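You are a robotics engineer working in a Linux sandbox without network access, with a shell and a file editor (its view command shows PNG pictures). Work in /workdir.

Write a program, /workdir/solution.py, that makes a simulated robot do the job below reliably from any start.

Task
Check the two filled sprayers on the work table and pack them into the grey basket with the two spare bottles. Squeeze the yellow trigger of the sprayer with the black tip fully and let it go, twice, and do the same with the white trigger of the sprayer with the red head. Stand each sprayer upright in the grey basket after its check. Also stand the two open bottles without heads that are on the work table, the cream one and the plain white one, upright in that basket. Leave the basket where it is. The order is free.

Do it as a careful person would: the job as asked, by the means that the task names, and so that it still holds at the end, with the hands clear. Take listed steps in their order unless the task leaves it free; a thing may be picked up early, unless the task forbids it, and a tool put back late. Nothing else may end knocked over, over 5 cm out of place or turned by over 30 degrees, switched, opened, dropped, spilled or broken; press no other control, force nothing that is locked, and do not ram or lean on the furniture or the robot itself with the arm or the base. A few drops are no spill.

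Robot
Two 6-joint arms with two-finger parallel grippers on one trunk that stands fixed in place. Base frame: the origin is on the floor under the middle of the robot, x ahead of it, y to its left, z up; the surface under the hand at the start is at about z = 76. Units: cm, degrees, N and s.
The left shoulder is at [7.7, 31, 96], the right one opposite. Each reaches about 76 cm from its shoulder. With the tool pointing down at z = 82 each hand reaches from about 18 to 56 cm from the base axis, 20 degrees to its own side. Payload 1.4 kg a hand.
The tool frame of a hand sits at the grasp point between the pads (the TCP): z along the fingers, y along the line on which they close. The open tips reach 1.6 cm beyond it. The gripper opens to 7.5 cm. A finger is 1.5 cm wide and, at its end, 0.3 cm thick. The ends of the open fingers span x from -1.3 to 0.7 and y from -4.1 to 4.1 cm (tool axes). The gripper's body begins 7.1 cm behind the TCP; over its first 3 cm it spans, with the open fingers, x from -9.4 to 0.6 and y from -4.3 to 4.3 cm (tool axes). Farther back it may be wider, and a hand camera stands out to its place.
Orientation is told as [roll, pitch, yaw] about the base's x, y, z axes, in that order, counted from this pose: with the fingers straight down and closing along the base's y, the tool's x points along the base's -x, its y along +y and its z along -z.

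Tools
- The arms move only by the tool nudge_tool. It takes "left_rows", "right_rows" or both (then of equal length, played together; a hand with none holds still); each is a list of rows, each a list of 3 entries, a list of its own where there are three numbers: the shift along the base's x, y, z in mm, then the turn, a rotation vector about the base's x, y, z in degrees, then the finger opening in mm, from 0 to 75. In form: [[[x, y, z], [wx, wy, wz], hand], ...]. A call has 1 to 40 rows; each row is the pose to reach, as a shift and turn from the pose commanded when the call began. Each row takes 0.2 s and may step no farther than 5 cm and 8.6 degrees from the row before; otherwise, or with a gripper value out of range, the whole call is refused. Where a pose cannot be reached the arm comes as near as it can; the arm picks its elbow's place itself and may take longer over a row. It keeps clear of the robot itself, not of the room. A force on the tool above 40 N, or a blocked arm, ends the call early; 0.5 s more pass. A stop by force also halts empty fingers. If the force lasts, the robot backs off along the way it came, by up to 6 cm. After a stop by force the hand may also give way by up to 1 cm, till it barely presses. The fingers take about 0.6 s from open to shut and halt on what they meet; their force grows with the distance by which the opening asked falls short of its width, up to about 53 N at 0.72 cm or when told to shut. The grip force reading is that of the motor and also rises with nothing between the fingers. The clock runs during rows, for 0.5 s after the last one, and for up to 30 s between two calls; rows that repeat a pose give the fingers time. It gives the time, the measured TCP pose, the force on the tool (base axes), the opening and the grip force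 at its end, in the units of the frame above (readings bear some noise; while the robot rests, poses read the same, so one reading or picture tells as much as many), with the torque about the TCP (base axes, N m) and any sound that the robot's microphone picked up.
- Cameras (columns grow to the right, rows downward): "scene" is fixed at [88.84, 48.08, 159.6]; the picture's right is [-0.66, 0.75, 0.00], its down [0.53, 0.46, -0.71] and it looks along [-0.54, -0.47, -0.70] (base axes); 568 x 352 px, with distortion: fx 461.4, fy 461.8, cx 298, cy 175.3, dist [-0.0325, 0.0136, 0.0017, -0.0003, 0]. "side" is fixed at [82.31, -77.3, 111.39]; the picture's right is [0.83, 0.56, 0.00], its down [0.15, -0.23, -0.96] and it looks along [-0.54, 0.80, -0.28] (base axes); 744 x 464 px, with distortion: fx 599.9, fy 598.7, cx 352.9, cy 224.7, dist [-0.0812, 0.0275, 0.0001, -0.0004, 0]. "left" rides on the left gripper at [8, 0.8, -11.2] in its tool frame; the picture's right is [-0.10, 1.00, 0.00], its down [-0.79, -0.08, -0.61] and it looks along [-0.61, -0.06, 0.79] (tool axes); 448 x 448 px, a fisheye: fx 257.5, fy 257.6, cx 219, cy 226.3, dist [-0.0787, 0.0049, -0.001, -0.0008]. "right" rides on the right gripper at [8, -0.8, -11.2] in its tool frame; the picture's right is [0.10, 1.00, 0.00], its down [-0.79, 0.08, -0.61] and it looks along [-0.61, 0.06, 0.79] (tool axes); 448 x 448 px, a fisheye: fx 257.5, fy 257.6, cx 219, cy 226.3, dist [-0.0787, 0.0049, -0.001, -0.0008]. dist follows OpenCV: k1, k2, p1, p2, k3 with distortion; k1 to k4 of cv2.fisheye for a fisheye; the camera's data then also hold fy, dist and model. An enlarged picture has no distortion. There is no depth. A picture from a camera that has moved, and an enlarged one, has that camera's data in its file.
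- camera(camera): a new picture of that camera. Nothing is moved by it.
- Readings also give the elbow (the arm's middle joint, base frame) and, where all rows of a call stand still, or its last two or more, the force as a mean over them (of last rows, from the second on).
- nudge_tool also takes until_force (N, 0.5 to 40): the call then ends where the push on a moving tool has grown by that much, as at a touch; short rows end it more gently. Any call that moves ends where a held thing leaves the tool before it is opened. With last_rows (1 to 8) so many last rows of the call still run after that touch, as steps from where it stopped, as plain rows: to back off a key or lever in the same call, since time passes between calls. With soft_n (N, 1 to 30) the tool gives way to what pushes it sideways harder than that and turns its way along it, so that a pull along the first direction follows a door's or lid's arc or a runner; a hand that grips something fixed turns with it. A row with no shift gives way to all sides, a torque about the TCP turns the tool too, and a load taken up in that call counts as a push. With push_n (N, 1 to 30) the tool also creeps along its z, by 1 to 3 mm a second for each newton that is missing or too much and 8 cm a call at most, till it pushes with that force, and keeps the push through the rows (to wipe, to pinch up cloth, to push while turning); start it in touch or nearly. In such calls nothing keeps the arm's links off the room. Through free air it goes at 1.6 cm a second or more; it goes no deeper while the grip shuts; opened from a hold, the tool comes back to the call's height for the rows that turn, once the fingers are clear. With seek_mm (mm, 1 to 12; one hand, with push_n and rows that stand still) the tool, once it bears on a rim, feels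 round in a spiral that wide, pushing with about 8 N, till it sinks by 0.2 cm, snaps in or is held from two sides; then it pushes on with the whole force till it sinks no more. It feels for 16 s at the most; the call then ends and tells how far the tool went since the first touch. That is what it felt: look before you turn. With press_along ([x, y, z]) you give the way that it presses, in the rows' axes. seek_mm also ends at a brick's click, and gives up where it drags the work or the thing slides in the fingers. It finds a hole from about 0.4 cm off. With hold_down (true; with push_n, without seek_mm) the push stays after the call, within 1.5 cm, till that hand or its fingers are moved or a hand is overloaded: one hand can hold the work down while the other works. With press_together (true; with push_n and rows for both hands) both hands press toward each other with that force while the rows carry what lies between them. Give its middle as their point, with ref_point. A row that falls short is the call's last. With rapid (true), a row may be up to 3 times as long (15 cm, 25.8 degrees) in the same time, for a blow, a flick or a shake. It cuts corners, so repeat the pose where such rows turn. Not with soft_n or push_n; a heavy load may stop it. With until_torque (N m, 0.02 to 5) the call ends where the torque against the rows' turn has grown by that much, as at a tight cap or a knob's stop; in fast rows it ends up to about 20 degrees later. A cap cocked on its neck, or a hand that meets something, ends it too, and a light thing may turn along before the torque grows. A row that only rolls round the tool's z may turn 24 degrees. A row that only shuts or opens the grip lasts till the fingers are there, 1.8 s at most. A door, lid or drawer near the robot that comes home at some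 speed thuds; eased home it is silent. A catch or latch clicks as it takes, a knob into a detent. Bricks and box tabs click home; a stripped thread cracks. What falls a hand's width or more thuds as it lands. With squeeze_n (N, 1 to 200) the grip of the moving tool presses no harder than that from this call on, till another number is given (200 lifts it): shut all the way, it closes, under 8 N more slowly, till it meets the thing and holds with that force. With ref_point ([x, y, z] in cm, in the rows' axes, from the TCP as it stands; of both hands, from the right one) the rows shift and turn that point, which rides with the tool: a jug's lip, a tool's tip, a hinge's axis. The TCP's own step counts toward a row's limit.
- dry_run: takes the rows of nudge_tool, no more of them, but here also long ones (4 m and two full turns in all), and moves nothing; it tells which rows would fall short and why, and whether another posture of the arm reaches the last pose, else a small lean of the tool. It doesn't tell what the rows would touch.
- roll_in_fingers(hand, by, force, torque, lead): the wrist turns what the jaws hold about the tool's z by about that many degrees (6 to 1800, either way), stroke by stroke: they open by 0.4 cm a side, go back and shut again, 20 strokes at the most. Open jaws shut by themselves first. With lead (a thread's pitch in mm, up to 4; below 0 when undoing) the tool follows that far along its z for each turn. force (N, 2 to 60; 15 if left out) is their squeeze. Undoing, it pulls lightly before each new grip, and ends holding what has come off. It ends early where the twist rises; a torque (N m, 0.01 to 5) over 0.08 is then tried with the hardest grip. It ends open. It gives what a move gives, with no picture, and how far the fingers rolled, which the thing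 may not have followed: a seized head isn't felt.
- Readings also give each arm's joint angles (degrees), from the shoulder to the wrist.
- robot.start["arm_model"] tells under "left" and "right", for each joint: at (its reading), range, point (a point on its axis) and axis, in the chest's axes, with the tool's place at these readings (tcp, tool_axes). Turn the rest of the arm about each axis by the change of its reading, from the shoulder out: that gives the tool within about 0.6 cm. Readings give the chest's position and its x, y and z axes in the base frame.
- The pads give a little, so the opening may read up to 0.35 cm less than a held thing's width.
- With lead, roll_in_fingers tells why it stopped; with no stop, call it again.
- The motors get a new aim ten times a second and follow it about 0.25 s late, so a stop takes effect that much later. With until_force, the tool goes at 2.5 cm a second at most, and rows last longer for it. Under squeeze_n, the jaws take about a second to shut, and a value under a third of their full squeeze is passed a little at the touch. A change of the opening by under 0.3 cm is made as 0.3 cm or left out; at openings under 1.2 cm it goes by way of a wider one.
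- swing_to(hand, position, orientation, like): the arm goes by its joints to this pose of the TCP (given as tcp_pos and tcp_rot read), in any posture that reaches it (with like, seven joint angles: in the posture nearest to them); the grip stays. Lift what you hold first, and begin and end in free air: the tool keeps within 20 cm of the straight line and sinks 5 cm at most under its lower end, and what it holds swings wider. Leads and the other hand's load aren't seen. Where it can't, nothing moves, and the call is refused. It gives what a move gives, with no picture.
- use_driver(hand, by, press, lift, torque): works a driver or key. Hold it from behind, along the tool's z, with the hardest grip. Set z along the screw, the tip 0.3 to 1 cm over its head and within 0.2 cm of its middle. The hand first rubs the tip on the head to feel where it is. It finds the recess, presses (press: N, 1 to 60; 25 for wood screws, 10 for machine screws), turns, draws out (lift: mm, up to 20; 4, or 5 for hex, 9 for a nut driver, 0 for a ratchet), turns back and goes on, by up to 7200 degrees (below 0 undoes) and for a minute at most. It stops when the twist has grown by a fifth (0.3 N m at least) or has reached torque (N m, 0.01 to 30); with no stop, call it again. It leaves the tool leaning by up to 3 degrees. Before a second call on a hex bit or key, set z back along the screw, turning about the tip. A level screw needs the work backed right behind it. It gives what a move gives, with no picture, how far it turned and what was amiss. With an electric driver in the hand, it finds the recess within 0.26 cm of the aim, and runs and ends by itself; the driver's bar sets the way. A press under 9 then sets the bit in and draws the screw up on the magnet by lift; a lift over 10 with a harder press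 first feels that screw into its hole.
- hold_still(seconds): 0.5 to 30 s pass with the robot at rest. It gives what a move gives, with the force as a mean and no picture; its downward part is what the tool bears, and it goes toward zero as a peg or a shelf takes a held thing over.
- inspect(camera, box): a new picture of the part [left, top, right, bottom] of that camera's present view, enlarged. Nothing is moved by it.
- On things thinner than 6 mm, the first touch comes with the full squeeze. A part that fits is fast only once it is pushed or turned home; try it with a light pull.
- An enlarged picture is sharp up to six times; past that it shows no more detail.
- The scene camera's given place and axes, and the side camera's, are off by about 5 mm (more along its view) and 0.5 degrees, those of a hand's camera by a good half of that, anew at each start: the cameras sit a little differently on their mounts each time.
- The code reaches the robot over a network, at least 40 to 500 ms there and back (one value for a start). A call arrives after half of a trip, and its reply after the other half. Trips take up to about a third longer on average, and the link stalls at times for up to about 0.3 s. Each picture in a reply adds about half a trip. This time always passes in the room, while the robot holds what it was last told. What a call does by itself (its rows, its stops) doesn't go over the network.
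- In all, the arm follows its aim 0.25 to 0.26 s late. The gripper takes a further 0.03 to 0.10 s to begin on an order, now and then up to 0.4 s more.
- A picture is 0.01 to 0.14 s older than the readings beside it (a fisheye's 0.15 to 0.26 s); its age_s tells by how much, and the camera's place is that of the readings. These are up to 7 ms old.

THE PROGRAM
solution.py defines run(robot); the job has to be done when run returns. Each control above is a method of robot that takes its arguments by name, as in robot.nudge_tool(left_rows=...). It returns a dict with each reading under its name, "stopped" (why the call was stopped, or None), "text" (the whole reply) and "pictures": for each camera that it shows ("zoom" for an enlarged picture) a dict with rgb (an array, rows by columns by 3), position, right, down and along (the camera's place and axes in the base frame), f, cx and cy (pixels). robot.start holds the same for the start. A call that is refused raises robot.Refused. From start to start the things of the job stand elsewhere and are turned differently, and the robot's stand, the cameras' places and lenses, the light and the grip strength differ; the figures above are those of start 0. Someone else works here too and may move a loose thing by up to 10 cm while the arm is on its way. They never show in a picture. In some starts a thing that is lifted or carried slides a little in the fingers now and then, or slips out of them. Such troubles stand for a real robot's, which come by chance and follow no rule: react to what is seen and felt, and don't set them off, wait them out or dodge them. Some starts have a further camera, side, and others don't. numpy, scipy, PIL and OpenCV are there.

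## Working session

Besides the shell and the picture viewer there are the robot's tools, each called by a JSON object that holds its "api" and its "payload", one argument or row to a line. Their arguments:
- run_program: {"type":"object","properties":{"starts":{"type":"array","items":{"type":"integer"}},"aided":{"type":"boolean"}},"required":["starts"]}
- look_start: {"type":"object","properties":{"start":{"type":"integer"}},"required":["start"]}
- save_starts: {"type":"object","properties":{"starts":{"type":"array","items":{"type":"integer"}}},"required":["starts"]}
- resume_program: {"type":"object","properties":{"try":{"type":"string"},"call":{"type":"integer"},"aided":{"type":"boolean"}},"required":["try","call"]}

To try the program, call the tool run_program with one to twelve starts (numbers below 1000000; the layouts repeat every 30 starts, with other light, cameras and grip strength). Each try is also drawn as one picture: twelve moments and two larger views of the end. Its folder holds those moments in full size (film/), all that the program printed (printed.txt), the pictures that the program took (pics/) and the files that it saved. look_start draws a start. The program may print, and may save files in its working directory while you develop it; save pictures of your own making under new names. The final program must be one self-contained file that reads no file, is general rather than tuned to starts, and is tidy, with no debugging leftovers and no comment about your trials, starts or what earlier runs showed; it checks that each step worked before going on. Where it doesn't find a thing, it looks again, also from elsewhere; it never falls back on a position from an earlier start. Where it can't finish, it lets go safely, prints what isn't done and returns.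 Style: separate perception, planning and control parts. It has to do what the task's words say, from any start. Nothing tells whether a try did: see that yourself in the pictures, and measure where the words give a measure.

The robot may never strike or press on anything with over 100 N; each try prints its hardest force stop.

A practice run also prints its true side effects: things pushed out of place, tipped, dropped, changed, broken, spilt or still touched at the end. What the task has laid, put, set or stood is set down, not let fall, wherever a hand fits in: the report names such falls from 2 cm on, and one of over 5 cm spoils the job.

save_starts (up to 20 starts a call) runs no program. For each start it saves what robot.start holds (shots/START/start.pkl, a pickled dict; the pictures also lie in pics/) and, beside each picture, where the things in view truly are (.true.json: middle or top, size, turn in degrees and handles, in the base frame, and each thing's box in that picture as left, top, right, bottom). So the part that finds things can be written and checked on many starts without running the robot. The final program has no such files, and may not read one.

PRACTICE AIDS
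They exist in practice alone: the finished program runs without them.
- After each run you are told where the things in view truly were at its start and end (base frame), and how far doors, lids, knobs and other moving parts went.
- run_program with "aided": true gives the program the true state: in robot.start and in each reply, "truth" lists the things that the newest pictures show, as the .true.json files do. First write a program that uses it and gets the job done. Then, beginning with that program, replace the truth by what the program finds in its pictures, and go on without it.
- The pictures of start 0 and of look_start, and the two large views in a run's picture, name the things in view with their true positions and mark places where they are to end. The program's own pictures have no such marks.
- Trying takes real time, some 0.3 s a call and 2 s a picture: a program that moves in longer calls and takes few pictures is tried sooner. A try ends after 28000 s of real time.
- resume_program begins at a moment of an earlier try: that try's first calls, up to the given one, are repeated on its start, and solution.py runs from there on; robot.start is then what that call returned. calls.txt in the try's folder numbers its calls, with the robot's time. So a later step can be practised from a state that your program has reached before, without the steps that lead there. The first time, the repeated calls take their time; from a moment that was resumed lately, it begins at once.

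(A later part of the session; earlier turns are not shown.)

```bash
cd /workdir && ls && cp -r src src_bak5 && wc -l src/*.py && cat build.sh && ls runs | tail -15
```

```text
D.pkl
__pycache__
ba.py
build.sh
cal.pkl
cal.py
calv.py
cam.py
dev.py
devhooks.py
e1.py
e2.py
e20.py
e21.py
e22.py
e23.py
e3.py
e4.py
e5.py
e6.py
ed.py
explib.py
fing.py
he.py
he2.py
he3.py
kin.py
lg.sh
mk.sh
mont.py
pics
replay.py
runs
shots
shp.py
sm.py
solution.py
src
src_bak2
src_bak3
src_bak4
start0
t1.py
t10.py
t11.py
t12.py
t13.py
t14.py
t15.py
t16.py
t17.py
t18.py
t19.py
t2.py
t20.py
t21.py
t22.py
t23.py
t3.py
t4.py
t5.py
t6.py
t7.py
t8.py
t9.py
tab.py
tp.py
ts.py
v
  120 src/p0_head.py
  246 src/p1_shapes.py
  141 src/p1b_arm.py
  425 src/p2_perception.py
  196 src/p2b_scene.py
  444 src/p3_planning.py
  343 src/p4_control.py
 1915 total
#!/bin/bash
# build.sh [dev [extra.py]] : concatenates the parts into solution.py
cd /workdir
P="src/p0_head.py src/p1_shapes.py src/p1b_arm.py src/p2_perception.py src/p2b_scene.py src/p3_planning.py src/p4_control.py"
if [ "$1" = dev ]; then cat $P devhooks.py $2 > solution.py; else cat $P | grep -v '# DEV$' > solution.py; fi
python3 -m py_compile solution.py && wc -l solution.py
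030_start40026
031_start40022
031_start40024
031_start40025
031_start40027
032_start41008
032_start41022
032_start41023
032_start41034
033_start20033
033_start42002
033_start42005
033_start42009
033_start42016
033_start42021
```

```bash
cd /workdir && cat src/p0_head.py src/p1_shapes.py src/p1b_arm.py
```

```text
"""Check two trigger sprayers and stand them, with two spare bottles, in a basket.

Lengths are in cm and poses are 4 x 4 matrices in the robot's base frame.
The file has five parts: geometry, shapes, perception, planning and control.
"""
import collections
import itertools

import cv2
import numpy as np
from scipy.linalg import block_diag
from scipy.sparse.csgraph import dijkstra
from scipy.spatial.transform import Rotation

TABLE_Z = 76.0
HANDS = ("left", "right")
UP = np.array([0.0, 0.0, 1.0])


# ---------------------------------------------------------------------------
# Geometry
# ---------------------------------------------------------------------------

TOOL_DOWN = np.diag([-1.0, 1.0, -1.0])


def pose(rotation=None, position=(0.0, 0.0, 0.0)):
    T = np.eye(4)
    if rotation is not None:
        T[:3, :3] = rotation
    T[:3, 3] = position
    return T


def inverse(T):
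    return np.linalg.inv(T)


def transform(T, points):
    return np.asarray(points, float) @ T[:3, :3].T + T[:3, 3]


def shifted(T, shift):
    return pose(T[:3, :3], T[:3, 3] + shift)


def turn(vector):
    return Rotation.from_rotvec(vector).as_matrix()


def turn_between(A, B):
    """Rotation vector, in base axes, that takes pose A to pose B."""
    return Rotation.from_matrix(B[:3, :3] @ A[:3, :3].T).as_rotvec()


def nudges(steps, pivot):
    """For each step, the pose that turns by step[3:] about pivot and shifts by step[:3]."""
    poses = np.tile(np.eye(4), (len(steps), 1, 1))
    poses[:, :3, :3] = turn(steps[:, 3:])
    poses[:, :3, 3] = pivot - poses[:, :3, :3] @ pivot + steps[:, :3]
    return poses


def on_table(x, y, heading=0.0, z=TABLE_Z):
    return pose(turn(UP * heading), (x, y, z))


def heading_of(T):
    return np.arctan2(T[1, 0], T[0, 0])


def tilt_of(T):
    return np.degrees(np.arccos(np.clip(T[2, 2], -1, 1)))


def upright(T):
    return T[2, 2] > 0.7


def unit(v):
    return v / np.maximum(np.linalg.norm(v, axis=-1, keepdims=True), 1e-9)


def raised(poses, height):
    return pose(position=height * UP) @ poses


def turned(T, angles, axis=UP):
    """T turned on its spot about an axis by each of angles (degrees)."""
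    poses = np.tile(T, (len(angles), 1, 1))
    poses[:, :3, :3] = turn(np.radians(angles)[:, None] * axis) @ T[:3, :3]
    return poses


def between(A, B, shares):
    """Poses on the straight ways from the poses A to the poses B: ways by shares by 4 by 4."""
    turns = Rotation.from_matrix(B[:, :3, :3] @ np.swapaxes(A[:, :3, :3], 1, 2)).as_rotvec()
    partial = turn((turns[:, None] * shares[:, None]).reshape(-1, 3)).reshape(len(A), -1, 3, 3)
    poses = np.repeat(A[:, None], len(shares), axis=1)
    poses[..., :3, :3] = partial @ poses[..., :3, :3]
    poses[..., :3, 3] += (B - A)[:, None, :3, 3] * shares[:, None]
    return poses


def separation(A, B):
    """How far apart poses are, a turn counting as the way of a point 15 cm out."""
    cosine = ((A[..., :3, :3] * B[..., :3, :3]).sum((-1, -2)) - 1) / 2
    return np.hypot(np.linalg.norm((A - B)[..., :3, 3], axis=-1), 15 * np.arccos(np.clip(cosine, -1, 1)))


def spread(shift, angle):
    """How far a frame may be off, as a map from six numbers of unit size to a shift and a turn."""
    return np.diag(np.r_[np.full(3, shift), np.radians(np.full(3, angle))])


def tool_axes(pitch, heading):
    """Tool leaning by pitch from straight down towards heading (both in degrees)."""
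    return Rotation.from_euler("xyz", [0, -pitch, heading], degrees=True).as_matrix() @ TOOL_DOWN


# ---------------------------------------------------------------------------
# Shapes
# ---------------------------------------------------------------------------
# A thing's own frame has its origin in the middle of its foot and z up.
# A sprayer sprays along x; the basket's long side lies along x.

PALE, GREY, RED, YELLOW, DARK = range(5)

BOTTLE_WIDTH = 9.26
BODY_PROFILE = [(3.73, 0.0), (4.01, 0.24), (4.58, 6.2), (4.63, 6.83), (4.47, 7.19), (1.98, 9.52)]
NECK_PROFILE = [(2.07, 9.62), (1.62, 13.95)]
MOUTH_PROFILE = [(1.32, 13.9), (1.27, 15.5)]
COLLAR_PROFILE = [(1.58, 14.1), (1.68, 15.25), (1.5, 15.83)]
STEM_PROFILE = [(1.1, 15.8), (0.88, 16.97)]
NOZZLE_PROFILE = [(0.67, 0.08), (0.65, 1.08), (0.26, 1.27)]
HEAD_SIDES = [[(-0.97, 16.84), (1.01, 17.02), (1.46, 17.87), (-1.13, 18.43)],
              [(-1.15, 18.6), (1.38, 17.89), (4.52, 19.48), (3.98, 20.79)]]
TAIL_TOP = [(0.12, 19.44), (-1.16, 19.18), (-2.4, 18.42), (-3.65, 17.31)]
TAIL_UNDERSIDE = [(0.04, 19.25), (-1.14, 18.98), (-2.32, 18.2), (-3.67, 17.05)]
TRIGGER_FRONT = [(3.64, 18.91), (3.67, 16.95), (4.32, 14.95), (5.19, 13.26)]
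TRIGGER_BACK = [(2.61, 18.4), (2.61, 16.83), (3.57, 14.79), (4.74, 13.21)]
TRIGGER_PIVOT = np.array([3.2, 0.0, 18.9])
TRIGGER_TRAVEL = 20.0
ON_SIDE = pose(turn([0, np.radians(84.5), 0]), (0, 0, 3.97))   # a bottle on its tapered side

# Basket sections: half length, half width, corner radius, height.
BASKET_WALL = [(14.36, 9.86, 2.67, 0.0), (15.0, 10.74, 3.59, 0.84), (16.1, 11.9, 4.4, 8.6)]
BASKET_LIP = [(16.72, 12.5, 4.95, 8.95), (16.76, 12.54, 4.95, 9.18), (16.5, 12.3, 4.6, 9.3)]
BASKET_HANDLE = [(16.6, 6.39, 8.96), (16.72, 3.33, 9.97), (16.69, 0.96, 10.7)]
BASKET_FLOOR = (13.8, 9.6, 0.3)

# Outline of a finger as its own hand's camera sees it (tool axes, y from the pad's face).
FINGER_OUTLINE = np.array([
    [-6.32, 0.75, -2.74], [-4.53, 0.22, -3.04], [-1.71, 0.02, 0.06], [-0.43, 0.03, 1.54],
    [0.49, 0.07, 1.56], [0.61, 0.21, 1.57], [0.59, 0.69, -0.98], [0.61, 0.76, -1.32],
    [0.62, 1.18, -2.35], [0.65, 1.53, -3.28]])


class Part:
    """A convex piece of a thing. Its outline shows in front of pieces of a lower layer."""

    def __init__(self, points, tone, layer=0, weight=1.0):
        self.points = np.asarray(points, float)
        self.tone, self.layer, self.weight = tone, layer, weight


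def lathe(profile, steps):
    angle = np.arange(steps) * 2 * np.pi / steps
    return np.vstack([np.c_[r * np.cos(angle), r * np.sin(angle), np.full(steps, z)]
                      for r, z in profile])


def slab(side, half_width):
    return np.array([[x, s * half_width, z] for x, z in side for s in (-1, 1)])


def strip(front, back, half_width):
    return [slab(front[i:i + 2] + back[i:i + 2], half_width) for i in range(len(front) - 1)]


def rounded_rectangle(a, b, r, z):
    """A closed ring of points, with some along the straight sides as well."""
    t = np.linspace(0, np.pi / 2, 6)
    quarter = np.vstack([[[a, (b - r) / 3]],
                         np.c_[a - r + r * np.cos(t), b - r + r * np.sin(t)],
                         [[(a - r) * k / 5, b] for k in (3, 1)]])
    half = np.vstack([quarter, quarter[::-1] * [-1, 1]])
    ring = np.vstack([half, -half])
    return np.c_[ring, np.full(len(ring), z)]


def bottle_parts():
    return [Part(lathe(BODY_PROFILE, 32), PALE), Part(lathe(NECK_PROFILE, 24), PALE)]


def spare_parts():
    return bottle_parts() + [Part(lathe(MOUTH_PROFILE, 20), PALE)]


def trigger_parts(tone, angle=0.0):
    R = turn([0, np.radians(angle), 0])
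    return [Part((points - TRIGGER_PIVOT) @ R.T + TRIGGER_PIVOT, tone, 1)
            for points in strip(TRIGGER_FRONT, TRIGGER_BACK, 0.6)]


def head_parts(shell, trim, tip):
    nozzle = lathe(NOZZLE_PROFILE, 12) @ turn([0, np.radians(68.3), 0]).T + [4.3, 0, 20.1]
    shells = ([lathe(STEM_PROFILE, 16)] + [slab(side, 0.87) for side in HEAD_SIDES]
              + strip(TAIL_TOP, TAIL_UNDERSIDE, 0.7))
    return ([Part(lathe(COLLAR_PROFILE, 24), trim, 1), Part(nozzle, tip, 2)]
            + [Part(points, shell, 2) for points in shells])


def basket_parts():
    wall = np.vstack([rounded_rectangle(*section) for section in BASKET_WALL])
    lip = np.vstack([rounded_rectangle(*section) for section in BASKET_LIP])
    handle = np.array([[x - inset, s * y, z] for x, y, z in BASKET_HANDLE
                       for s in (-1, 1) for inset in (0, 0.6)])
    return [Part(wall, GREY, 0, 0.3), Part(lip, GREY, 1),
            Part(handle, GREY, 1, 0.5), Part(handle * [-1, 1, 1], GREY, 1, 0.5)]


def basket_panels():
    """The basket's wall as small convex pieces, which hide what is behind them."""
    low, high = rounded_rectangle(*BASKET_WALL[0]), rounded_rectangle(*BASKET_LIP[1])
    ends = np.abs(high[:, 0]) > 16
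    high[ends, 2] += np.clip(1.6 - 0.2 * np.abs(high[ends, 1]), 0, None)
    return [np.array([low[i - 1], low[i], high[i - 1], high[i]]) for i in range(len(low))]


def gripper_pieces(width):
    """Convex pieces of a gripper that its own camera sees (tool axes)."""
    tip = np.array([[0.7, 0, 1.6], [-0.5, 0, 1.6], [0.7, 0.3, 1.6], [0.7, 0, -1.3],
                    [0.7, 0.8, -1.3], [-3.5, 0, -1.3]])
    root = np.array([[0.7, 0, -1.3], [0.7, 0.8, -1.3], [-3.5, 0, -1.3], [0.7, 1.7, -3.6],
                     [-9, 0.4, -3.8], [0.7, 1.7, -6.3], [-9, 0.4, -6.3], [0.7, 0, -6.3]])
    pieces = [(piece + [0, width / 2, 0]) * [1, s, 1] for piece in (tip, root) for s in (-1, 1)]
    body = [[x, y, z] for x in (0.8, -9.4) for y in (-4.5, -2, 0, 2, 4.5) for z in (-6.0, -10.5)]
    return pieces + [np.array(body)]


def convex_distance(coordinates, faces):
    """Distance to a convex region, a little short near its corners; faces are (normal, offset)."""
    return np.max([sum(n * c for n, c in zip(normal, coordinates) if n) - offset
                   for *normal, offset in faces], axis=0)


def bottle_distance(points, with_head):
    x, y, z = np.moveaxis(points, -1, 0)
    around = (np.hypot(x, y), z)
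    body = convex_distance(around, [(0, -1, 0), (1, -0.096, 3.98), (1, 0, 4.6), (0.68, 0.73, 8.3)])
    neck = convex_distance(around, [(0, -1, -7), (1, 0.1, 3.05), (0, 1, 15.8), (0.7, 0.7, 12.1)])
    distance = np.minimum(body, neck)
    if with_head:
        beside = np.maximum(np.abs(y) - 0.87, 0)
        head = convex_distance((x, z), [(-1, 0, 3.7), (1, 0, 5.6), (0, 1, 21.1), (0, -1, -15.8),
                                        (-0.37, 0.93, 18.3), (-0.7, 0.7, 14.7)])
        trigger = convex_distance((x, z), [(-1, 0, -2.5), (1, 0, 5.3), (0, 1, 18), (0, -1, -13.1)])
        distance = np.minimum(distance, np.hypot(np.maximum(np.minimum(head, trigger), 0), beside))
    return distance


def rectangle_distance(x, y, a, b, r):
    """Signed distance to a rounded rectangle, negative inside."""
    u, v = np.abs(x) - a + r, np.abs(y) - b + r
    return np.hypot(np.maximum(u, 0), np.maximum(v, 0)) + np.minimum(np.maximum(u, v), 0) - r


def basket_distance(points):
    x, y, z = np.moveaxis(points, -1, 0)
    flare = np.clip(z / 9.0, 0, 1) * 1.7
    across = rectangle_distance(x, y, 14.6 + flare, 10.35 + flare, 3.0 + flare)
    rim = 9.3 + np.clip(2.0 - 0.25 * np.abs(y), 0, 1.4)
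    return np.hypot(np.maximum(np.abs(across) - 0.4, 0), np.maximum(z - rim, 0))


class Frame:
    """A pose, given in its parent frame or else in the base frame."""

    def __init__(self, T, parent=None):
        self.T, self.parent = T, parent
        self.pivot = np.zeros(3)

    def world(self):
        return self.T if self.parent is None else self.parent.world() @ self.T

    def chain(self):
        return [self] + ([] if self.parent is None else self.parent.chain())

    def step_from(self, T):
        """The shift of the pivot and the turn, in its own axes, that took the frame here from T."""
        change = inverse(T) @ self.T
        return np.r_[transform(change, self.pivot) - self.pivot, turn_between(np.eye(4), change)]

    def attach(self, parent):
        T = self.world()
        self.T, self.parent = (T if parent is None else inverse(parent.world()) @ T), parent


class Thing(Frame):
    """Something on the table. While found is False, its pose is only where it was last seen."""
    has_head = False
    radius = 5.6

    def __init__(self, name, parts):
        super().__init__(on_table(0, 0))
        self.name, self.parts = name, parts
        self.found = self.seen_before = False

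    def position(self):
        return self.world()[:3, 3]

    def leeway(self, shift, angle):
        """How far it may be off while it rests on the table."""
        to_own = self.T[:3, :3].T
        return block_diag(to_own, to_own) @ spread((shift, shift, 0), (0, 0, angle))

    def pieces(self):
        return [part.points for part in self.parts]

    def distance(self, points, T=None):
        local = transform(inverse(self.world() if T is None else T), points)
        return self.local_distance(local)


class Basket(Thing):
    radius = 19.0

    def __init__(self):
        super().__init__("grey basket", basket_parts())

    def pieces(self):
        return basket_panels()

    def local_distance(self, points):
        return basket_distance(points)

    def holds(self, position):
        x, y, _ = transform(inverse(self.T), position)
        return rectangle_distance(x, y, *BASKET_FLOOR[:2], 2.5) < 0


class Bottle(Thing):
    squeezes_due = 0

    def __init__(self, name, parts=None):
        super().__init__(name, parts or spare_parts())

    def local_distance(self, points):
        return bottle_distance(points, self.has_head)


class Sprayer(Bottle):
    has_head = True
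    squeezes_due = 2

    def __init__(self, name, shell, trim, tip):
        self.fixed_parts = bottle_parts() + head_parts(shell, trim, tip)
        super().__init__(name, self.fixed_parts + trigger_parts(trim))
        self.trim = trim

    def show_trigger(self, angle):
        self.angle = angle  # DEV
        self.parts = self.fixed_parts + trigger_parts(self.trim, angle)




# Balls (x, y, z, radius) that enclose the gripper in tool axes; a finger's y counts from its pad.
FINGER_BALLS = np.array([[0.1, 0.2, 0.9, 0.8], [-0.7, 0.3, -0.7, 1.3], [-1.4, 0.5, -3.2, 2.0],
                         [-4.8, 0.5, -4.2, 1.8], [-8.0, 0.5, -4.9, 1.6]])
GRIPPER_BALLS = np.array([[x, y, -8.0, 2.8] for x in (-1.5, -4.4, -7.3) for y in (-2.3, 2.3)]
                         + [[-4.4, 0, z, 3.4] for z in (-12.0, -15.5, -19.0)]
                         + [[1.0, 0, -12.5, 1.6], [4.5, 0, -12.5, 1.6], [8.5, 0, -12.0, 2.6]])
WRIST_IN_TOOL = np.array([-4.4, 0.0, -16.6])
UPPER_ARM, FOREARM, WRIST_LINK = 26.4, 25.22, 7.4
FOREARM_CRANK = 13.76
JOINT_LIMITS = np.array([[-120, 120], [-88, 118], [2, 175], [-88, 88], [-88, 88], [-118, 118]])
FULL_WIDTH = 7.5
# The usual error of each joint, then of the place and the turn of the arm's base.
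USUAL_OFFSETS = np.r_[np.radians([0.4, 0.5, 0.4, 2.6, 1.8, 2.1]), [0.8] * 3, np.radians([0.4] * 3)]
HAND_PLAY = spread(0.2, 0.5)


def carried(poses, balls):
    """The balls as they lie at each of many poses."""
    centres = balls[:, :3] @ np.swapaxes(poses[:, :3, :3], 1, 2) + poses[:, None, :3, 3]
    return np.concatenate([centres, np.tile(balls[:, 3:], (len(poses), 1, 1))], -1)


class Arm:
    """An arm: the tool's pose as read, the hand where it truly is, and what it holds.

    The hand's error is put down to offsets of the joints and of the arm's base,
    which are learnt from what the hand's camera sees.
    """

    def __init__(self, name):
        self.name = name
        self.side = 1 if name == "left" else -1
        self.base = np.array([6.0, 30.0 * self.side, 96.0])
        self.reading = Frame(np.eye(4))
        self.hand = Frame(np.eye(4), self.reading)
        self.width = FULL_WIDTH
        self.load = None
        self.sightings = []
        self.offsets, self.covariance = np.zeros(12), np.eye(12)
        self.remainder = np.zeros(6)

    def tool(self):
        return self.hand.world()

    def move_to(self, reading):
        self.reading.T, self.hand.T = reading, self.errors(reading[None])[0]

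    def readings_for(self, tools):
        return tools @ inverse(self.errors(tools @ inverse(self.hand.T)))

    def effects(self, readings):
        """The hand's shift and turn (tool axes) for each offset of its usual size."""
        _, points, axes = self.skeleton(readings)
        R = readings[:, :3, :3]
        joints = np.dstack([np.cross(axes, readings[:, None, :3, 3] - points) @ R, axes @ R])
        base = np.hstack([np.dstack([R, 0 * R]),
                          np.dstack([np.cross(np.eye(3), readings[:, None, :3, 3] - self.base) @ R, R])])
        return np.hstack([joints, base]) * USUAL_OFFSETS[:, None]

    def errors(self, readings):
        steps = self.offsets @ self.effects(readings)
        if self.sightings:
            nearness = np.exp(-(separation(readings, self.sightings[-1][0]) / 25) ** 2)
            steps += nearness[:, None] * self.remainder
        return nudges(steps, np.zeros(3))

    def doubt(self):
        """How far the hand may be from where it is thought to be."""
        effects = self.effects(self.reading.T[None])[0]
        return np.linalg.cholesky(effects.T @ self.covariance @ effects + (1.5 * HAND_PLAY) ** 2)

    def learn(self):
        """Take the hand's present error as seen."""
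        self.sightings = [seen for seen in self.sightings if separation(seen[0], self.reading.T) > 8]
        self.sightings.append((self.reading.T, self.hand.step_from(np.eye(4))))
        readings, errors = map(np.array, zip(*self.sightings))
        effects = self.effects(readings)
        weighted = np.hstack(effects @ inverse(HAND_PLAY))
        self.covariance = inverse(weighted @ weighted.T + np.eye(12))
        self.offsets = self.covariance @ weighted @ (errors @ inverse(HAND_PLAY)).ravel()
        self.remainder = errors[-1] - self.offsets @ effects[-1]

    def take(self, bottle):
        bottle.pivot = transform(inverse(bottle.T), self.tool()[:3, 3])
        bottle.attach(self.hand)
        self.load = bottle

    def leave(self, height):
        """Note that the load now stands upright on a surface at that height."""
        bottle, self.load = self.load, None
        T = bottle.world()
        bottle.T = on_table(*T[:2, 3], heading_of(T), height)
        bottle.parent, bottle.pivot = None, np.zeros(3)

    def bearing(self, position):
        return np.degrees(np.arctan2(position[1] - self.base[1], position[0] - self.base[0]))

    def skeleton(self, readings):
        """For many poses: the room left to the limits (cm), and a point and axis for each joint."""
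        x, y, z = np.moveaxis(readings[:, :3, :3], 2, 0)
        wrist = readings[:, :3, :3] @ WRIST_IN_TOOL + readings[:, :3, 3]
        out = unit((wrist - self.base) * [1, 1, 0])
        across = np.cross(UP, out)
        pitch = np.arctan2((z * out).sum(1), -z[:, 2])
        link = np.sin(pitch)[:, None] * out - np.cos(pitch)[:, None] * UP
        shoulder, knuckle = self.base + 2.0 * out, wrist - WRIST_LINK * link
        span = np.linalg.norm(knuckle - shoulder, axis=1)
        bend = np.arccos(np.clip((span ** 2 - UPPER_ARM ** 2 - FOREARM ** 2)
                                 / (2 * UPPER_ARM * FOREARM), -1, 1))
        lean = (np.arctan2(((knuckle - shoulder) * out).sum(1), (knuckle - shoulder)[:, 2])
                - np.arctan2(FOREARM * np.sin(bend), UPPER_ARM + FOREARM * np.cos(bend)))
        joints = np.degrees([np.arctan2(out[:, 1], out[:, 0]), lean, bend,
                             np.pi - pitch - lean - bend, np.arcsin((z * across).sum(1)),
                             np.arctan2(-(x * across).sum(1), (y * across).sum(1))]).T
        joints += [0, 0, FOREARM_CRANK, -FOREARM_CRANK, 0, 0]
        play = np.minimum(joints - JOINT_LIMITS[:, 0], JOINT_LIMITS[:, 1] - joints).min(1)
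        elbow = shoulder + UPPER_ARM * (np.sin(lean)[:, None] * out + np.cos(lean)[:, None] * UP)
        return (np.minimum(play / 3, UPPER_ARM + FOREARM - span),
                np.stack([shoulder - 2.0 * out, shoulder, elbow, knuckle, wrist, wrist], 1),
                np.stack([0 * out + UP, across, across, across, np.cross(link, across), z], 1))

    def postures(self, tools, sag=0.0):
        """For many true tool poses: the room left to the limits and the links' balls.

        sag is how much higher the arm has to be sent to hold such a pose.
        """
        room, points, axes = self.skeleton(raised(self.readings_for(tools), sag))
        _, shoulder, elbow, knuckle, wrist, _ = np.moveaxis(points - sag * UP, 1, 0)
        centres = ([shoulder + (elbow - shoulder) * k / 4 for k in range(4)]
                   + [elbow + (knuckle - elbow) * k / 4 for k in range(5)] + [wrist + 4.0 * axes[:, 4]])
        return room, np.dstack([np.stack(centres, 1), np.full((len(tools), len(centres)), 4.2)])

    def gripper_balls(self, tools, width):
        finger = FINGER_BALLS + [0, width / 2, 0, 0]
        return carried(tools, np.vstack([finger, finger * [1, -1, 1, 1], GRIPPER_BALLS]))

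    def balls(self):
        tool = self.tool()[None]
        return np.vstack([self.postures(tool)[1][0], self.gripper_balls(tool, self.width)[0]])
```

```bash
cd /workdir && cat src/p3_planning.py
```

```text
# ---------------------------------------------------------------------------
# Planning: grips, places in the basket, and paths that keep clear
# ---------------------------------------------------------------------------

ROOMY = 2.0        # clearance beyond which more is no better
EASY = 1.0         # clearance that is not worth an extra step to improve on
TIGHT = 0.3        # the least clearance that is accepted
STANDOFF = 5.0     # how far the hand keeps back along its fingers before and after a grip
HOVER = 2.2        # how high a bottle is lifted to move it over the table
SWING_UP = 9.0     # how high a lying bottle is lifted to swing it upright
OVER_RIM = 11.3    # how high a bottle is lifted to go into the basket
# Spots in the basket's frame: spread over its floor, and crowded to one end.
PATTERNS = np.array([[[-8.9, -4.8], [-3.0, 4.8], [3.0, -4.8], [8.9, 4.8]],
                     [[-8.9, -4.8], [-4.6, 4.8], [1.7, -4.8], [6.0, 4.8]]])
SWINGS = np.arange(-90, 91, 15)
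HEAD_BASE = 16.75  # where the flat sides of a sprayer's head begin
FINGER_CORNER = np.array([0.7, 0.0, 1.6])

BODY_BALLS = np.array([[2.8 * np.cos(a), 2.8 * np.sin(a), 1.3, 1.4] for a in np.arange(8) * np.pi / 4]
                      + [[0, 0, 5.6, 4.7]])
NECK_BALLS = np.array([[0, 0, 11.0, 2.1], [0, 0, 14.2, 1.8]])
HEAD_BALLS = np.array([[-2.4, 0, 18.0, 1.6], [0.6, 0, 18.2, 2.0], [4.0, 0, 19.7, 1.7],
                       [4.2, 0, 14.8, 1.7]])

Squeeze = collections.namedtuple("Squeeze", "score arm bottle grip")
Transfer = collections.namedtuple("Transfer", "score arm bottle grip start target packs",
                                  defaults=[False])


def score_of(option):
    return option[0]


def backed(tools, distance=STANDOFF):
    return tools @ pose(position=(0, 0, -distance))


def upper_balls(bottle):
    return np.vstack([NECK_BALLS, HEAD_BALLS]) if bottle.has_head else NECK_BALLS


def load_balls(bottle, T):
    """The balls of a bottle that has the pose T in the tool's frame."""
    return carried(T[None], np.vstack([BODY_BALLS, upper_balls(bottle)]))[0]


def gaps(balls, others):
    """The least gap between each set of balls and the other balls."""
    apart = np.linalg.norm(balls[:, :, None, :3] - others[..., None, :, :3], axis=-1)
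    return (apart - balls[:, :, None, 3] - others[..., None, :, 3]).min((1, 2))


class Space:
    """The room that one arm has among things at given poses."""

    def __init__(self, scene, arm, layout, without=None):
        self.arm = arm
        self.layout = {thing: T for thing, T in layout.items() if thing is not without}
        other = scene.other(arm)
        self.other_arm = other.gripper_balls(rest_pose(other)[None], FULL_WIDTH)[0, 10::3] + [0, 0, 0, 3]

    def margins(self, tools, load=None):
        """The room at each tool pose; load gives, for each, the balls of what is carried."""
        room, links = self.arm.postures(tools, 0.5 if load is None else 1.5)
        result = np.minimum(room, 5.0)
        some = room > -0.5
        if not some.any():
            return result
        hand = self.arm.gripper_balls(tools[some], FULL_WIDTH if load is None else 3.5)
        x, y, z, r = np.moveaxis(hand, -1, 0)
        floor = TABLE_Z + np.clip(np.abs(y) - 46, 0, 8)
        limits = [(z - r - floor).min(1), gaps(hand[:, -1:], links[some, :4])]
        if load is not None:
            hand = np.concatenate([hand, load[some]], 1)
        x, y, z, r = np.moveaxis(hand, -1, 0)
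        mount = np.hypot(np.hypot(x - self.arm.base[0], np.abs(y) - abs(self.arm.base[1])),
                         np.maximum(z - 98, 0)) - 7.0
        limits.append((np.minimum(mount, np.maximum(x - 11, z - 92)) - r).min(1))
        balls = np.concatenate([hand, links[some, 5:]], 1)
        limits.append(gaps(balls[:, 10::2], self.other_arm) - 2.0)
        clear = np.full(balls.shape[:2], np.inf)
        for thing, T in self.layout.items():
            middle = transform(T, 10 * UP)
            near = ((np.linalg.norm(balls[..., :2] - middle[:2], axis=-1) < thing.radius + 12)
                    & (balls[..., 2] < TABLE_Z + 31))
            clear[near] = np.minimum(clear[near], thing.distance(balls[near][:, :3], T) - balls[near][:, 3])
        result[some] = np.min(limits + [clear.min(1), result[some]], axis=0)
        return result

    def floor_room(self, spots):
        """The gap that the body of a bottle standing at each of spots leaves to the things."""
        *centre, radius = BODY_BALLS[-1]
        return np.min([thing.distance(spots + centre, T) - radius for thing, T in self.layout.items()]
                      + [np.full(len(spots), np.inf)], axis=0)


def rest_pose(arm):
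    """Out of the other arm's way, with the hand's camera looking over the table."""
    return pose(tool_axes(32, -8 * arm.side), (27.0, 29.0 * arm.side, 111.0))


def viewpoints(arm):
    """High tool poses from which the hand's camera sees other parts of the table."""
    return [pose(tool_axes(pitch, heading * arm.side), (x, y * arm.side, 109.0))
            for x, y, pitch, heading in ((38, 12, 35, -25), (46, 32, 40, 0), (30, 42, 20, 20))]


def route(space, start, goal, load=None, rng=np.random.default_rng(0)):
    """Tool poses whose straight joins lead from start to goal and keep clear, or None.

    load gives the balls of what is carried, in tool axes.
    """
    def margins(tools):
        return space.margins(tools, None if load is None else carried(tools, load))

    ends = margins(np.array([start, goal])) - 0.3

    def crowding(A, B, steps):
        """How much each straight way falls short of the room wanted; infinite if it is barred."""
        tools = between(A, B, np.linspace(0, 1, steps)).reshape(-1, 4, 4)
        possible = np.minimum(ends[0] + 0.12 * separation(tools, start),
                              ends[1] + 0.12 * separation(tools, goal))
        room = margins(tools)
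        lack = np.maximum(np.minimum(possible, 3.0) - room, 0)
        return np.where(room < np.minimum(possible, 0.5), np.inf, lack ** 2).reshape(-1, steps).mean(1)

    def cheapest(poses, first, second, steps):
        A, B = poses[first], poses[second]
        costs = np.full((len(poses), len(poses)), np.inf)
        costs[first, second] = 2.0 + (separation(A, B) + 0.1) * (1 + 4 * crowding(A, B, steps))
        previous = dijkstra(costs, directed=False, indices=0, return_predecessors=True)[1]
        chain = [len(poses) - 1]
        while chain[-1] > 0:
            chain.append(previous[chain[-1]])
        return poses[chain[::-1]] if chain[-1] == 0 else None

    if crowding(start[None], goal[None], 50)[0] < 0.01:
        return [goal]
    for count in (250, 500, 750, 1000):
        vias = detours(start, goal, load is None, rng, 4 * count)
        poses = np.concatenate([[start], vias[margins(vias) > 0.8][:count], [goal]])
        linked = np.argsort(np.argsort(separation(poses[:, None], poses), axis=1), axis=1) <= 9
        linked[0] = linked[-1] = True
        path = cheapest(poses, *np.nonzero(np.triu(linked | linked.T, 1)), 8)
        if path is not None:
            path = cheapest(path, *np.triu_indices(len(path), 1), 50)
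        if path is not None:
            return path[1:]
    return None


def cut_short(path, distance):
    """The poses of path after its first, without the given distance at its end."""
    path = list(path)
    while len(path) > 1:
        length = separation(path[-2], path[-1])
        if length > distance:
            return path[1:-1] + [between(path[-1][None], path[-2][None], np.array([distance / length]))[0, 0]]
        distance -= length
        path.pop()
    return []


def detours(start, goal, may_lean, rng, count):
    """Random poses around the way from start to goal; a carried bottle stays upright in them."""
    places, vias = (between(start[None], goal[None], np.clip(rng.uniform(-0.3, 1.3, count), 0, 1))[0]
                    for _ in range(2))
    size = rng.uniform(0.1, 1, (count, 1))
    vias[:, :3, 3] = places[:, :3, 3] + rng.uniform([-16, -16, -8], [16, 16, 20], (count, 3)) * size
    if not may_lean:
        vias[:, 2, 3] = np.maximum(vias[:, 2, 3], min(start[2, 3], goal[2, 3]))
    turns = turn(rng.uniform(-1.2, 1.2, (count, 1)) * size * UP)
    if may_lean:
        turns = turns @ turn(rng.uniform(-0.6, 0.6, (count, 1)) * size * vias[:, :3, 1])
    vias[:, :3, :3] = turns @ vias[:, :3, :3]
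    return vias


def grips_for(bottle):
    """Tool poses in the bottle's frame, and what speaks against each.

    An open bottle is taken by its neck, a sprayer by the flat sides of its head.
    """
    if bottle.has_head:
        ways = [(pitch, heading, (along, 0, HEAD_BASE - tool_axes(pitch, 0)[2] @ FINGER_CORNER), against)
                for pitch in range(5, 76, 5) for heading, along, against in ((0, 0.8, 0.0), (180, 1.5, 0.15))]
    else:
        ways = [(pitch, 0, (0, 0, height), against) for pitch in range(15, 66, 10)
                for height, against in ((12.8, 0.0), (14.2, 0.3))]
    return (np.array([pose(tool_axes(pitch, heading), at) for pitch, heading, at, _ in ways]),
            np.array([against + 0.004 * abs(pitch - 40) for pitch, _, _, against in ways]))


def stances(arm, spot, grips):
    """Poses of a bottle at spot that swing each grip to either side of straight out."""
    headings = np.radians(arm.bearing(spot) + SWINGS) - np.arctan2(-grips[:, 0, 1], grips[:, 1, 1])[:, None]
    poses = np.tile(pose(position=spot), headings.shape + (1, 1))
    poses[..., :3, :3] = turn(headings.reshape(-1, 1) * UP).reshape(headings.shape + (3, 3))
    return poses


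def strain(arm, tools):
    """What speaks against tool poses: a wrist turned aside and an arm stretched out."""
    out = (tools[..., :3, 3] - arm.base) * [1, 1, 0]
    ahead = np.cross(tools[..., :3, 1], UP)
    aside = np.arccos(np.clip((unit(out) * unit(ahead)).sum(-1), -1, 1))
    return 0.25 * aside + 0.01 * np.maximum(np.linalg.norm(out, axis=-1) - 40, 0)


def grip_margins(space, bottle, poses, grips, lift):
    """The room for taking up or setting down a bottle at each of poses (grips by stances)."""
    tools = (poses @ grips[:, None]).reshape(-1, 4, 4)
    load = carried(poses.reshape(-1, 4, 4), upper_balls(bottle))
    result = np.full(len(tools), ROOMY)
    for height in (lift, None, 0.0, lift / 2):
        some = result > 0
        if some.any():
            result[some] = np.minimum(result[some], (
                space.margins(backed(tools[some])) if height is None else
                space.margins(raised(tools[some], height), load[some] + [0, 0, height, 0]) if height else
                np.minimum(space.margins(tools[some]), space.margins(tools[some], load[some]))))
    return (result - strain(space.arm, tools) * (result > 0) * result / ROOMY).reshape(poses.shape[:2])


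def best_stances(space, bottle, spot, grips, lift):
    """For each grip, the score and the pose of the best way to stand the bottle at spot."""
    poses = stances(space.arm, spot, grips)
    scores = grip_margins(space, bottle, poses, grips, lift)
    return scores.max(1), poses[np.arange(len(grips)), scores.argmax(1)]


def pick_options(space, bottle, T, grips):
    """For each grip, the score and the bottle's pose; an open bottle is alike all round."""
    if not bottle.has_head:
        return best_stances(space, bottle, T[:3, 3], grips, HOVER)
    poses = np.tile(T, (len(grips), 1, 1))
    return grip_margins(space, bottle, poses[:, None], grips, HOVER)[:, 0], poses


def squeeze_grips():
    """Tool poses in a sprayer's frame with one fingertip on the trigger and one behind the collar."""
    grips = []
    for pitch, heading in itertools.product((72, 68, 64), (90, -90)):
        R = tool_axes(pitch, heading)
        square = pose(R, [1.5, 0.2 * np.sign(heading), 15.1] - R @ [-0.4, 0, 1.6])
        grips.append(pose(turn(UP * np.radians(4) * np.sign(heading))) @ square)
    return np.array(grips)


def mist_room(poses):
    """How well the mist keeps off the robot and off the things on the left of the table."""
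    ahead, left = poses[:, 0, 0], poses[:, 1, 0]
    return ROOMY - 10 * np.maximum(np.minimum(ahead - 0.05, left + 0.5), -ahead - 0.5)


def squeeze_options(space, poses):
    """The score of each squeeze grip at each pose of the sprayer."""
    tools = (poses[:, None] @ squeeze_grips()).reshape(-1, 4, 4)
    margins = np.minimum(space.margins(tools), space.margins(backed(tools, 3.0)) + 0.5)
    scores = (np.minimum(margins, ROOMY) - 1.5 * strain(space.arm, tools)).reshape(len(poses), -1)
    return np.minimum(scores, mist_room(poses)[:, None]) - np.repeat([0.0, 0.2, 0.5], 2)


def plan_turn(scene, sprayer, wanted):
    """A transfer that stands a sprayer nearby, turned so that wanted(space, poses) scores well."""
    grips, against = grips_for(sprayer)
    best = None
    for arm in scene.arms.values():
        space = Space(scene, arm, scene.layout(), sprayer)
        picks = pick_options(space, sprayer, sprayer.T, grips)[0]
        if picks.max() < TIGHT:
            continue
        targets = np.array([shifted(sprayer.T, (ahead, 0, 0)) @ pose(turn(UP * angle))
                            for ahead in (0, 3, 6) for angle in np.radians(range(-105, 106, 15))])
        spots = targets[:, :3, 3]
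        free = np.where(spots[:, 0] > spots[0, 0], space.floor_room(spots) - 1, ROOMY)
        uses = np.minimum(wanted(space, targets), free)
        places = grip_margins(space, sprayer, np.tile(targets, (len(grips), 1, 1, 1)), grips, HOVER)
        scores = (np.minimum(np.minimum(places, picks[:, None]), uses) - against[:, None]
                  - 0.01 * separation(targets, sprayer.T))
        g, t = np.unravel_index(scores.argmax(), scores.shape)
        if best is None or scores[g, t] > best.score:
            best = Transfer(scores[g, t], arm, sprayer, grips[g], sprayer.T, targets[t])
    return best


def plan_check(scene, sprayer):
    """The best way to squeeze a sprayer where it stands, or else to turn it for that."""
    options = []
    for arm in scene.arms.values():
        scores = squeeze_options(Space(scene, arm, scene.layout(), sprayer), sprayer.T[None])[0]
        options.append(Squeeze(scores.max(), arm, sprayer, squeeze_grips()[scores.argmax()]))
    best = max(options, key=score_of)
    if best.score < EASY:
        move = plan_turn(scene, sprayer, lambda space, poses: squeeze_options(space, poses).max(1))
        if move is not None and move.score > max(best.score, 0) + TIGHT:
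            return move
    return best


def plan_standing(space, bottle, point, grip):
    """The score and pose of the best way to stand a bottle at point or further in from the edges."""
    spots = np.array([[point[0] + ahead, point[1] - np.copysign(inward, point[1]), TABLE_Z]
                      for ahead in range(0, 17, 4) for inward in range(0, 13, 4)])
    options = []
    for spot, free in zip(spots, space.floor_room(spots)):
        scores, targets = best_stances(space, bottle, spot, grip[None], HOVER)
        options.append((min(scores[0], free) - 0.02 * np.linalg.norm(spot - spots[0]), targets[0]))
    return max(options, key=score_of)


def plan_raise(scene, bottle):
    """The best transfer that takes a lying bottle from above, by its neck, and stands it close by."""
    down = -bottle.T[2, :3]
    options = []
    for arm, pitch in itertools.product(scene.arms.values(), (70, 76, 82, 88)):
        grip = pose(tool_axes(pitch, np.degrees(np.arctan2(down[1], down[0]))), (0, 0, 11.8))
        space = Space(scene, arm, scene.layout(), bottle)
        hand = arm.gripper_balls(grip[None], FULL_WIDTH)[0]
        beside_head = (bottle.local_distance(hand[:, :3]) - hand[:, 3]).min() + 1.0
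        pick = grip_margins(space, bottle, bottle.T[None, None], grip[None], SWING_UP)[0, 0]
        place, target = plan_standing(space, bottle, transform(bottle.T, 4 * UP), grip)
        options.append(Transfer(min(beside_head, pick, place), arm, bottle, grip, bottle.T, target))
    return max(options, key=score_of)


def arrangements(scene):
    """Sets of spots in the basket for the bottles still to come, around those that are in it.

    Each set comes with the least gap that it leaves between bottles; the widest is first.
    """
    basket = scene.basket
    taken = [transform(inverse(basket.T), bottle.position())[:2] for bottle in scene.packed()]
    far_end = np.copysign(1, basket.T[0, 0])
    ways = []
    for pattern, mirror in itertools.product(PATTERNS, (1, -1)):
        spots = pattern * [far_end, mirror]
        for place in taken:
            spots = np.delete(spots, np.linalg.norm(spots - place, axis=1).argmin(), axis=0)
        for _ in range(40):
            apart = spots[:, None] - np.vstack([spots] + taken)
            distances = np.linalg.norm(apart, axis=-1)
            spots = spots + 0.3 * (unit(apart) * np.maximum(10.5 - distances, 0)[..., None]).sum(1)
            spots += 0.6 * (np.clip(spots, PATTERNS[0, 0], PATTERNS[0, -1]) - spots)
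        ways.append((distances[distances > 0].min() - BOTTLE_WIDTH,
                     transform(basket.T, np.c_[spots, np.full(len(spots), BASKET_FLOOR[2])])))
    return sorted(ways, key=lambda way: -way[0])


def packing_options(scene, layout, bottle, spots):
    """The best transfer of a bottle to each of spots. A sprayer may have to be turned first."""
    grips, against = grips_for(bottle)
    best = [None] * len(spots)
    for arm in scene.arms.values():
        if np.linalg.norm((layout[bottle][:3, 3] - arm.base)[:2]) > 72:
            continue
        space = Space(scene, arm, layout, bottle)
        picks, starts = pick_options(space, bottle, layout[bottle], grips)
        if picks.max() < 0:
            continue
        awkward = (picks < 0.7) & bottle.has_head & (grips[:, 0, 2] > 0)
        if awkward.any():
            picks[awkward] = best_stances(space, bottle, layout[bottle][:3, 3], grips[awkward], HOVER)[0]
        usable = np.flatnonzero(picks > 0)
        for k, spot in enumerate(spots):
            places, targets = best_stances(space, bottle, spot, grips[usable], OVER_RIM)
            scores = np.minimum(picks[usable], places) - against[usable]
            i = np.argmax(np.where(awkward[usable], scores / 2.5, scores))
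            g = usable[i]
            option = Transfer(scores[i], arm, bottle, grips[g], None if awkward[g] else starts[g],
                              targets[i], packs=True)
            if places[i] > TIGHT and (best[k] is None or merit([option]) > merit([best[k]])):
                best[k] = option
    return best


def merit(transfers):
    """How good a series of transfers is; its tightest step counts most, and turning a sprayer costs."""
    scores = [transfer.score for transfer in transfers]
    turns = sum(transfer.start is None for transfer in transfers)
    return min(scores) + 0.2 * (np.mean(scores) - ROOMY) - 0.6 * turns


def plan_packing(scene, bottles, breadth=5):
    """Transfers for as many of bottles as can be, in the order that leaves the most room."""
    def promise(plan):
        done, _, free = plan
        return merit(done) - 0.05 * max((np.linalg.norm(spot[:2] - [6, 0]) for spot in free), default=0)

    best, best_rank = [], (0, 0.0)
    for gap, spots in arrangements(scene):
        if best_rank >= (len(bottles), gap):
            break
        plans = [([], scene.layout(), list(spots))]
        for _ in bottles:
            longer = [(done + [transfer], {**layout, bottle: transfer.target}, free[:k] + free[k + 1:])
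                      for done, layout, free in plans for bottle in bottles
                      if all(transfer.bottle is not bottle for transfer in done)
                      for k, transfer in enumerate(packing_options(scene, layout, bottle, free)) if transfer]
            plans = sorted(longer, key=promise, reverse=True)[:breadth] or plans
        for done, _, _ in plans:
            if done and (len(done), merit(done) - max(1.6 - gap, 0)) > best_rank:
                best, best_rank = done, (len(done), merit(done) - max(1.6 - gap, 0))
    return best


def plan_next(scene):
    """The next squeeze or transfer, or None if nothing more can be done.

    Fallen bottles are stood up and sprayers checked first, unless a bottle is in the way of that.
    """
    waiting = [bottle for bottle in scene.layout() if bottle in scene.bottles and bottle not in scene.packed()]
    standing = [bottle for bottle in waiting if upright(bottle.T)]
    for move in (plan_raise(scene, bottle) for bottle in waiting if bottle not in standing):
        if move.score > 0:
            return move
    checks = {bottle: plan_check(scene, bottle) for bottle in standing if bottle.squeezes_due}
    best = max(checks.values(), key=score_of, default=None)
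    if best is not None and best.score > EASY:
        return best
    ready = [bottle for bottle in standing if bottle not in checks or checks[bottle].score > 0]
    plan = plan_packing(scene, ready) if ready else []
    if not plan:
        return None
    move = checks.get(plan[0].bottle, plan[0])
    if isinstance(move, Transfer) and move.start is None:
        space = Space(scene, move.arm, scene.layout(), move.bottle)
        move = plan_turn(scene, move.bottle, lambda _, poses: grip_margins(
            space, move.bottle, poses[None], move.grip[None], HOVER)[0])
    return move if move is not None and move.score > 0 else None


def plan_place(scene, arm, planned):
    """The pose in the basket for the arm's load as it now hangs, near the planned one if it can be."""
    space = Space(scene, arm, scene.layout())
    options = []
    for gap, spots in arrangements(scene):
        for spot in spots:
            scores, targets = best_stances(space, arm.load, spot, inverse(arm.load.T)[None], OVER_RIM)
            if min(scores[0], gap) > 0:
                options.append((min(scores[0], gap) - np.linalg.norm(spot - planned[:3, 3]), targets[0]))
    return max(options, key=score_of)[1] if options else None
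```

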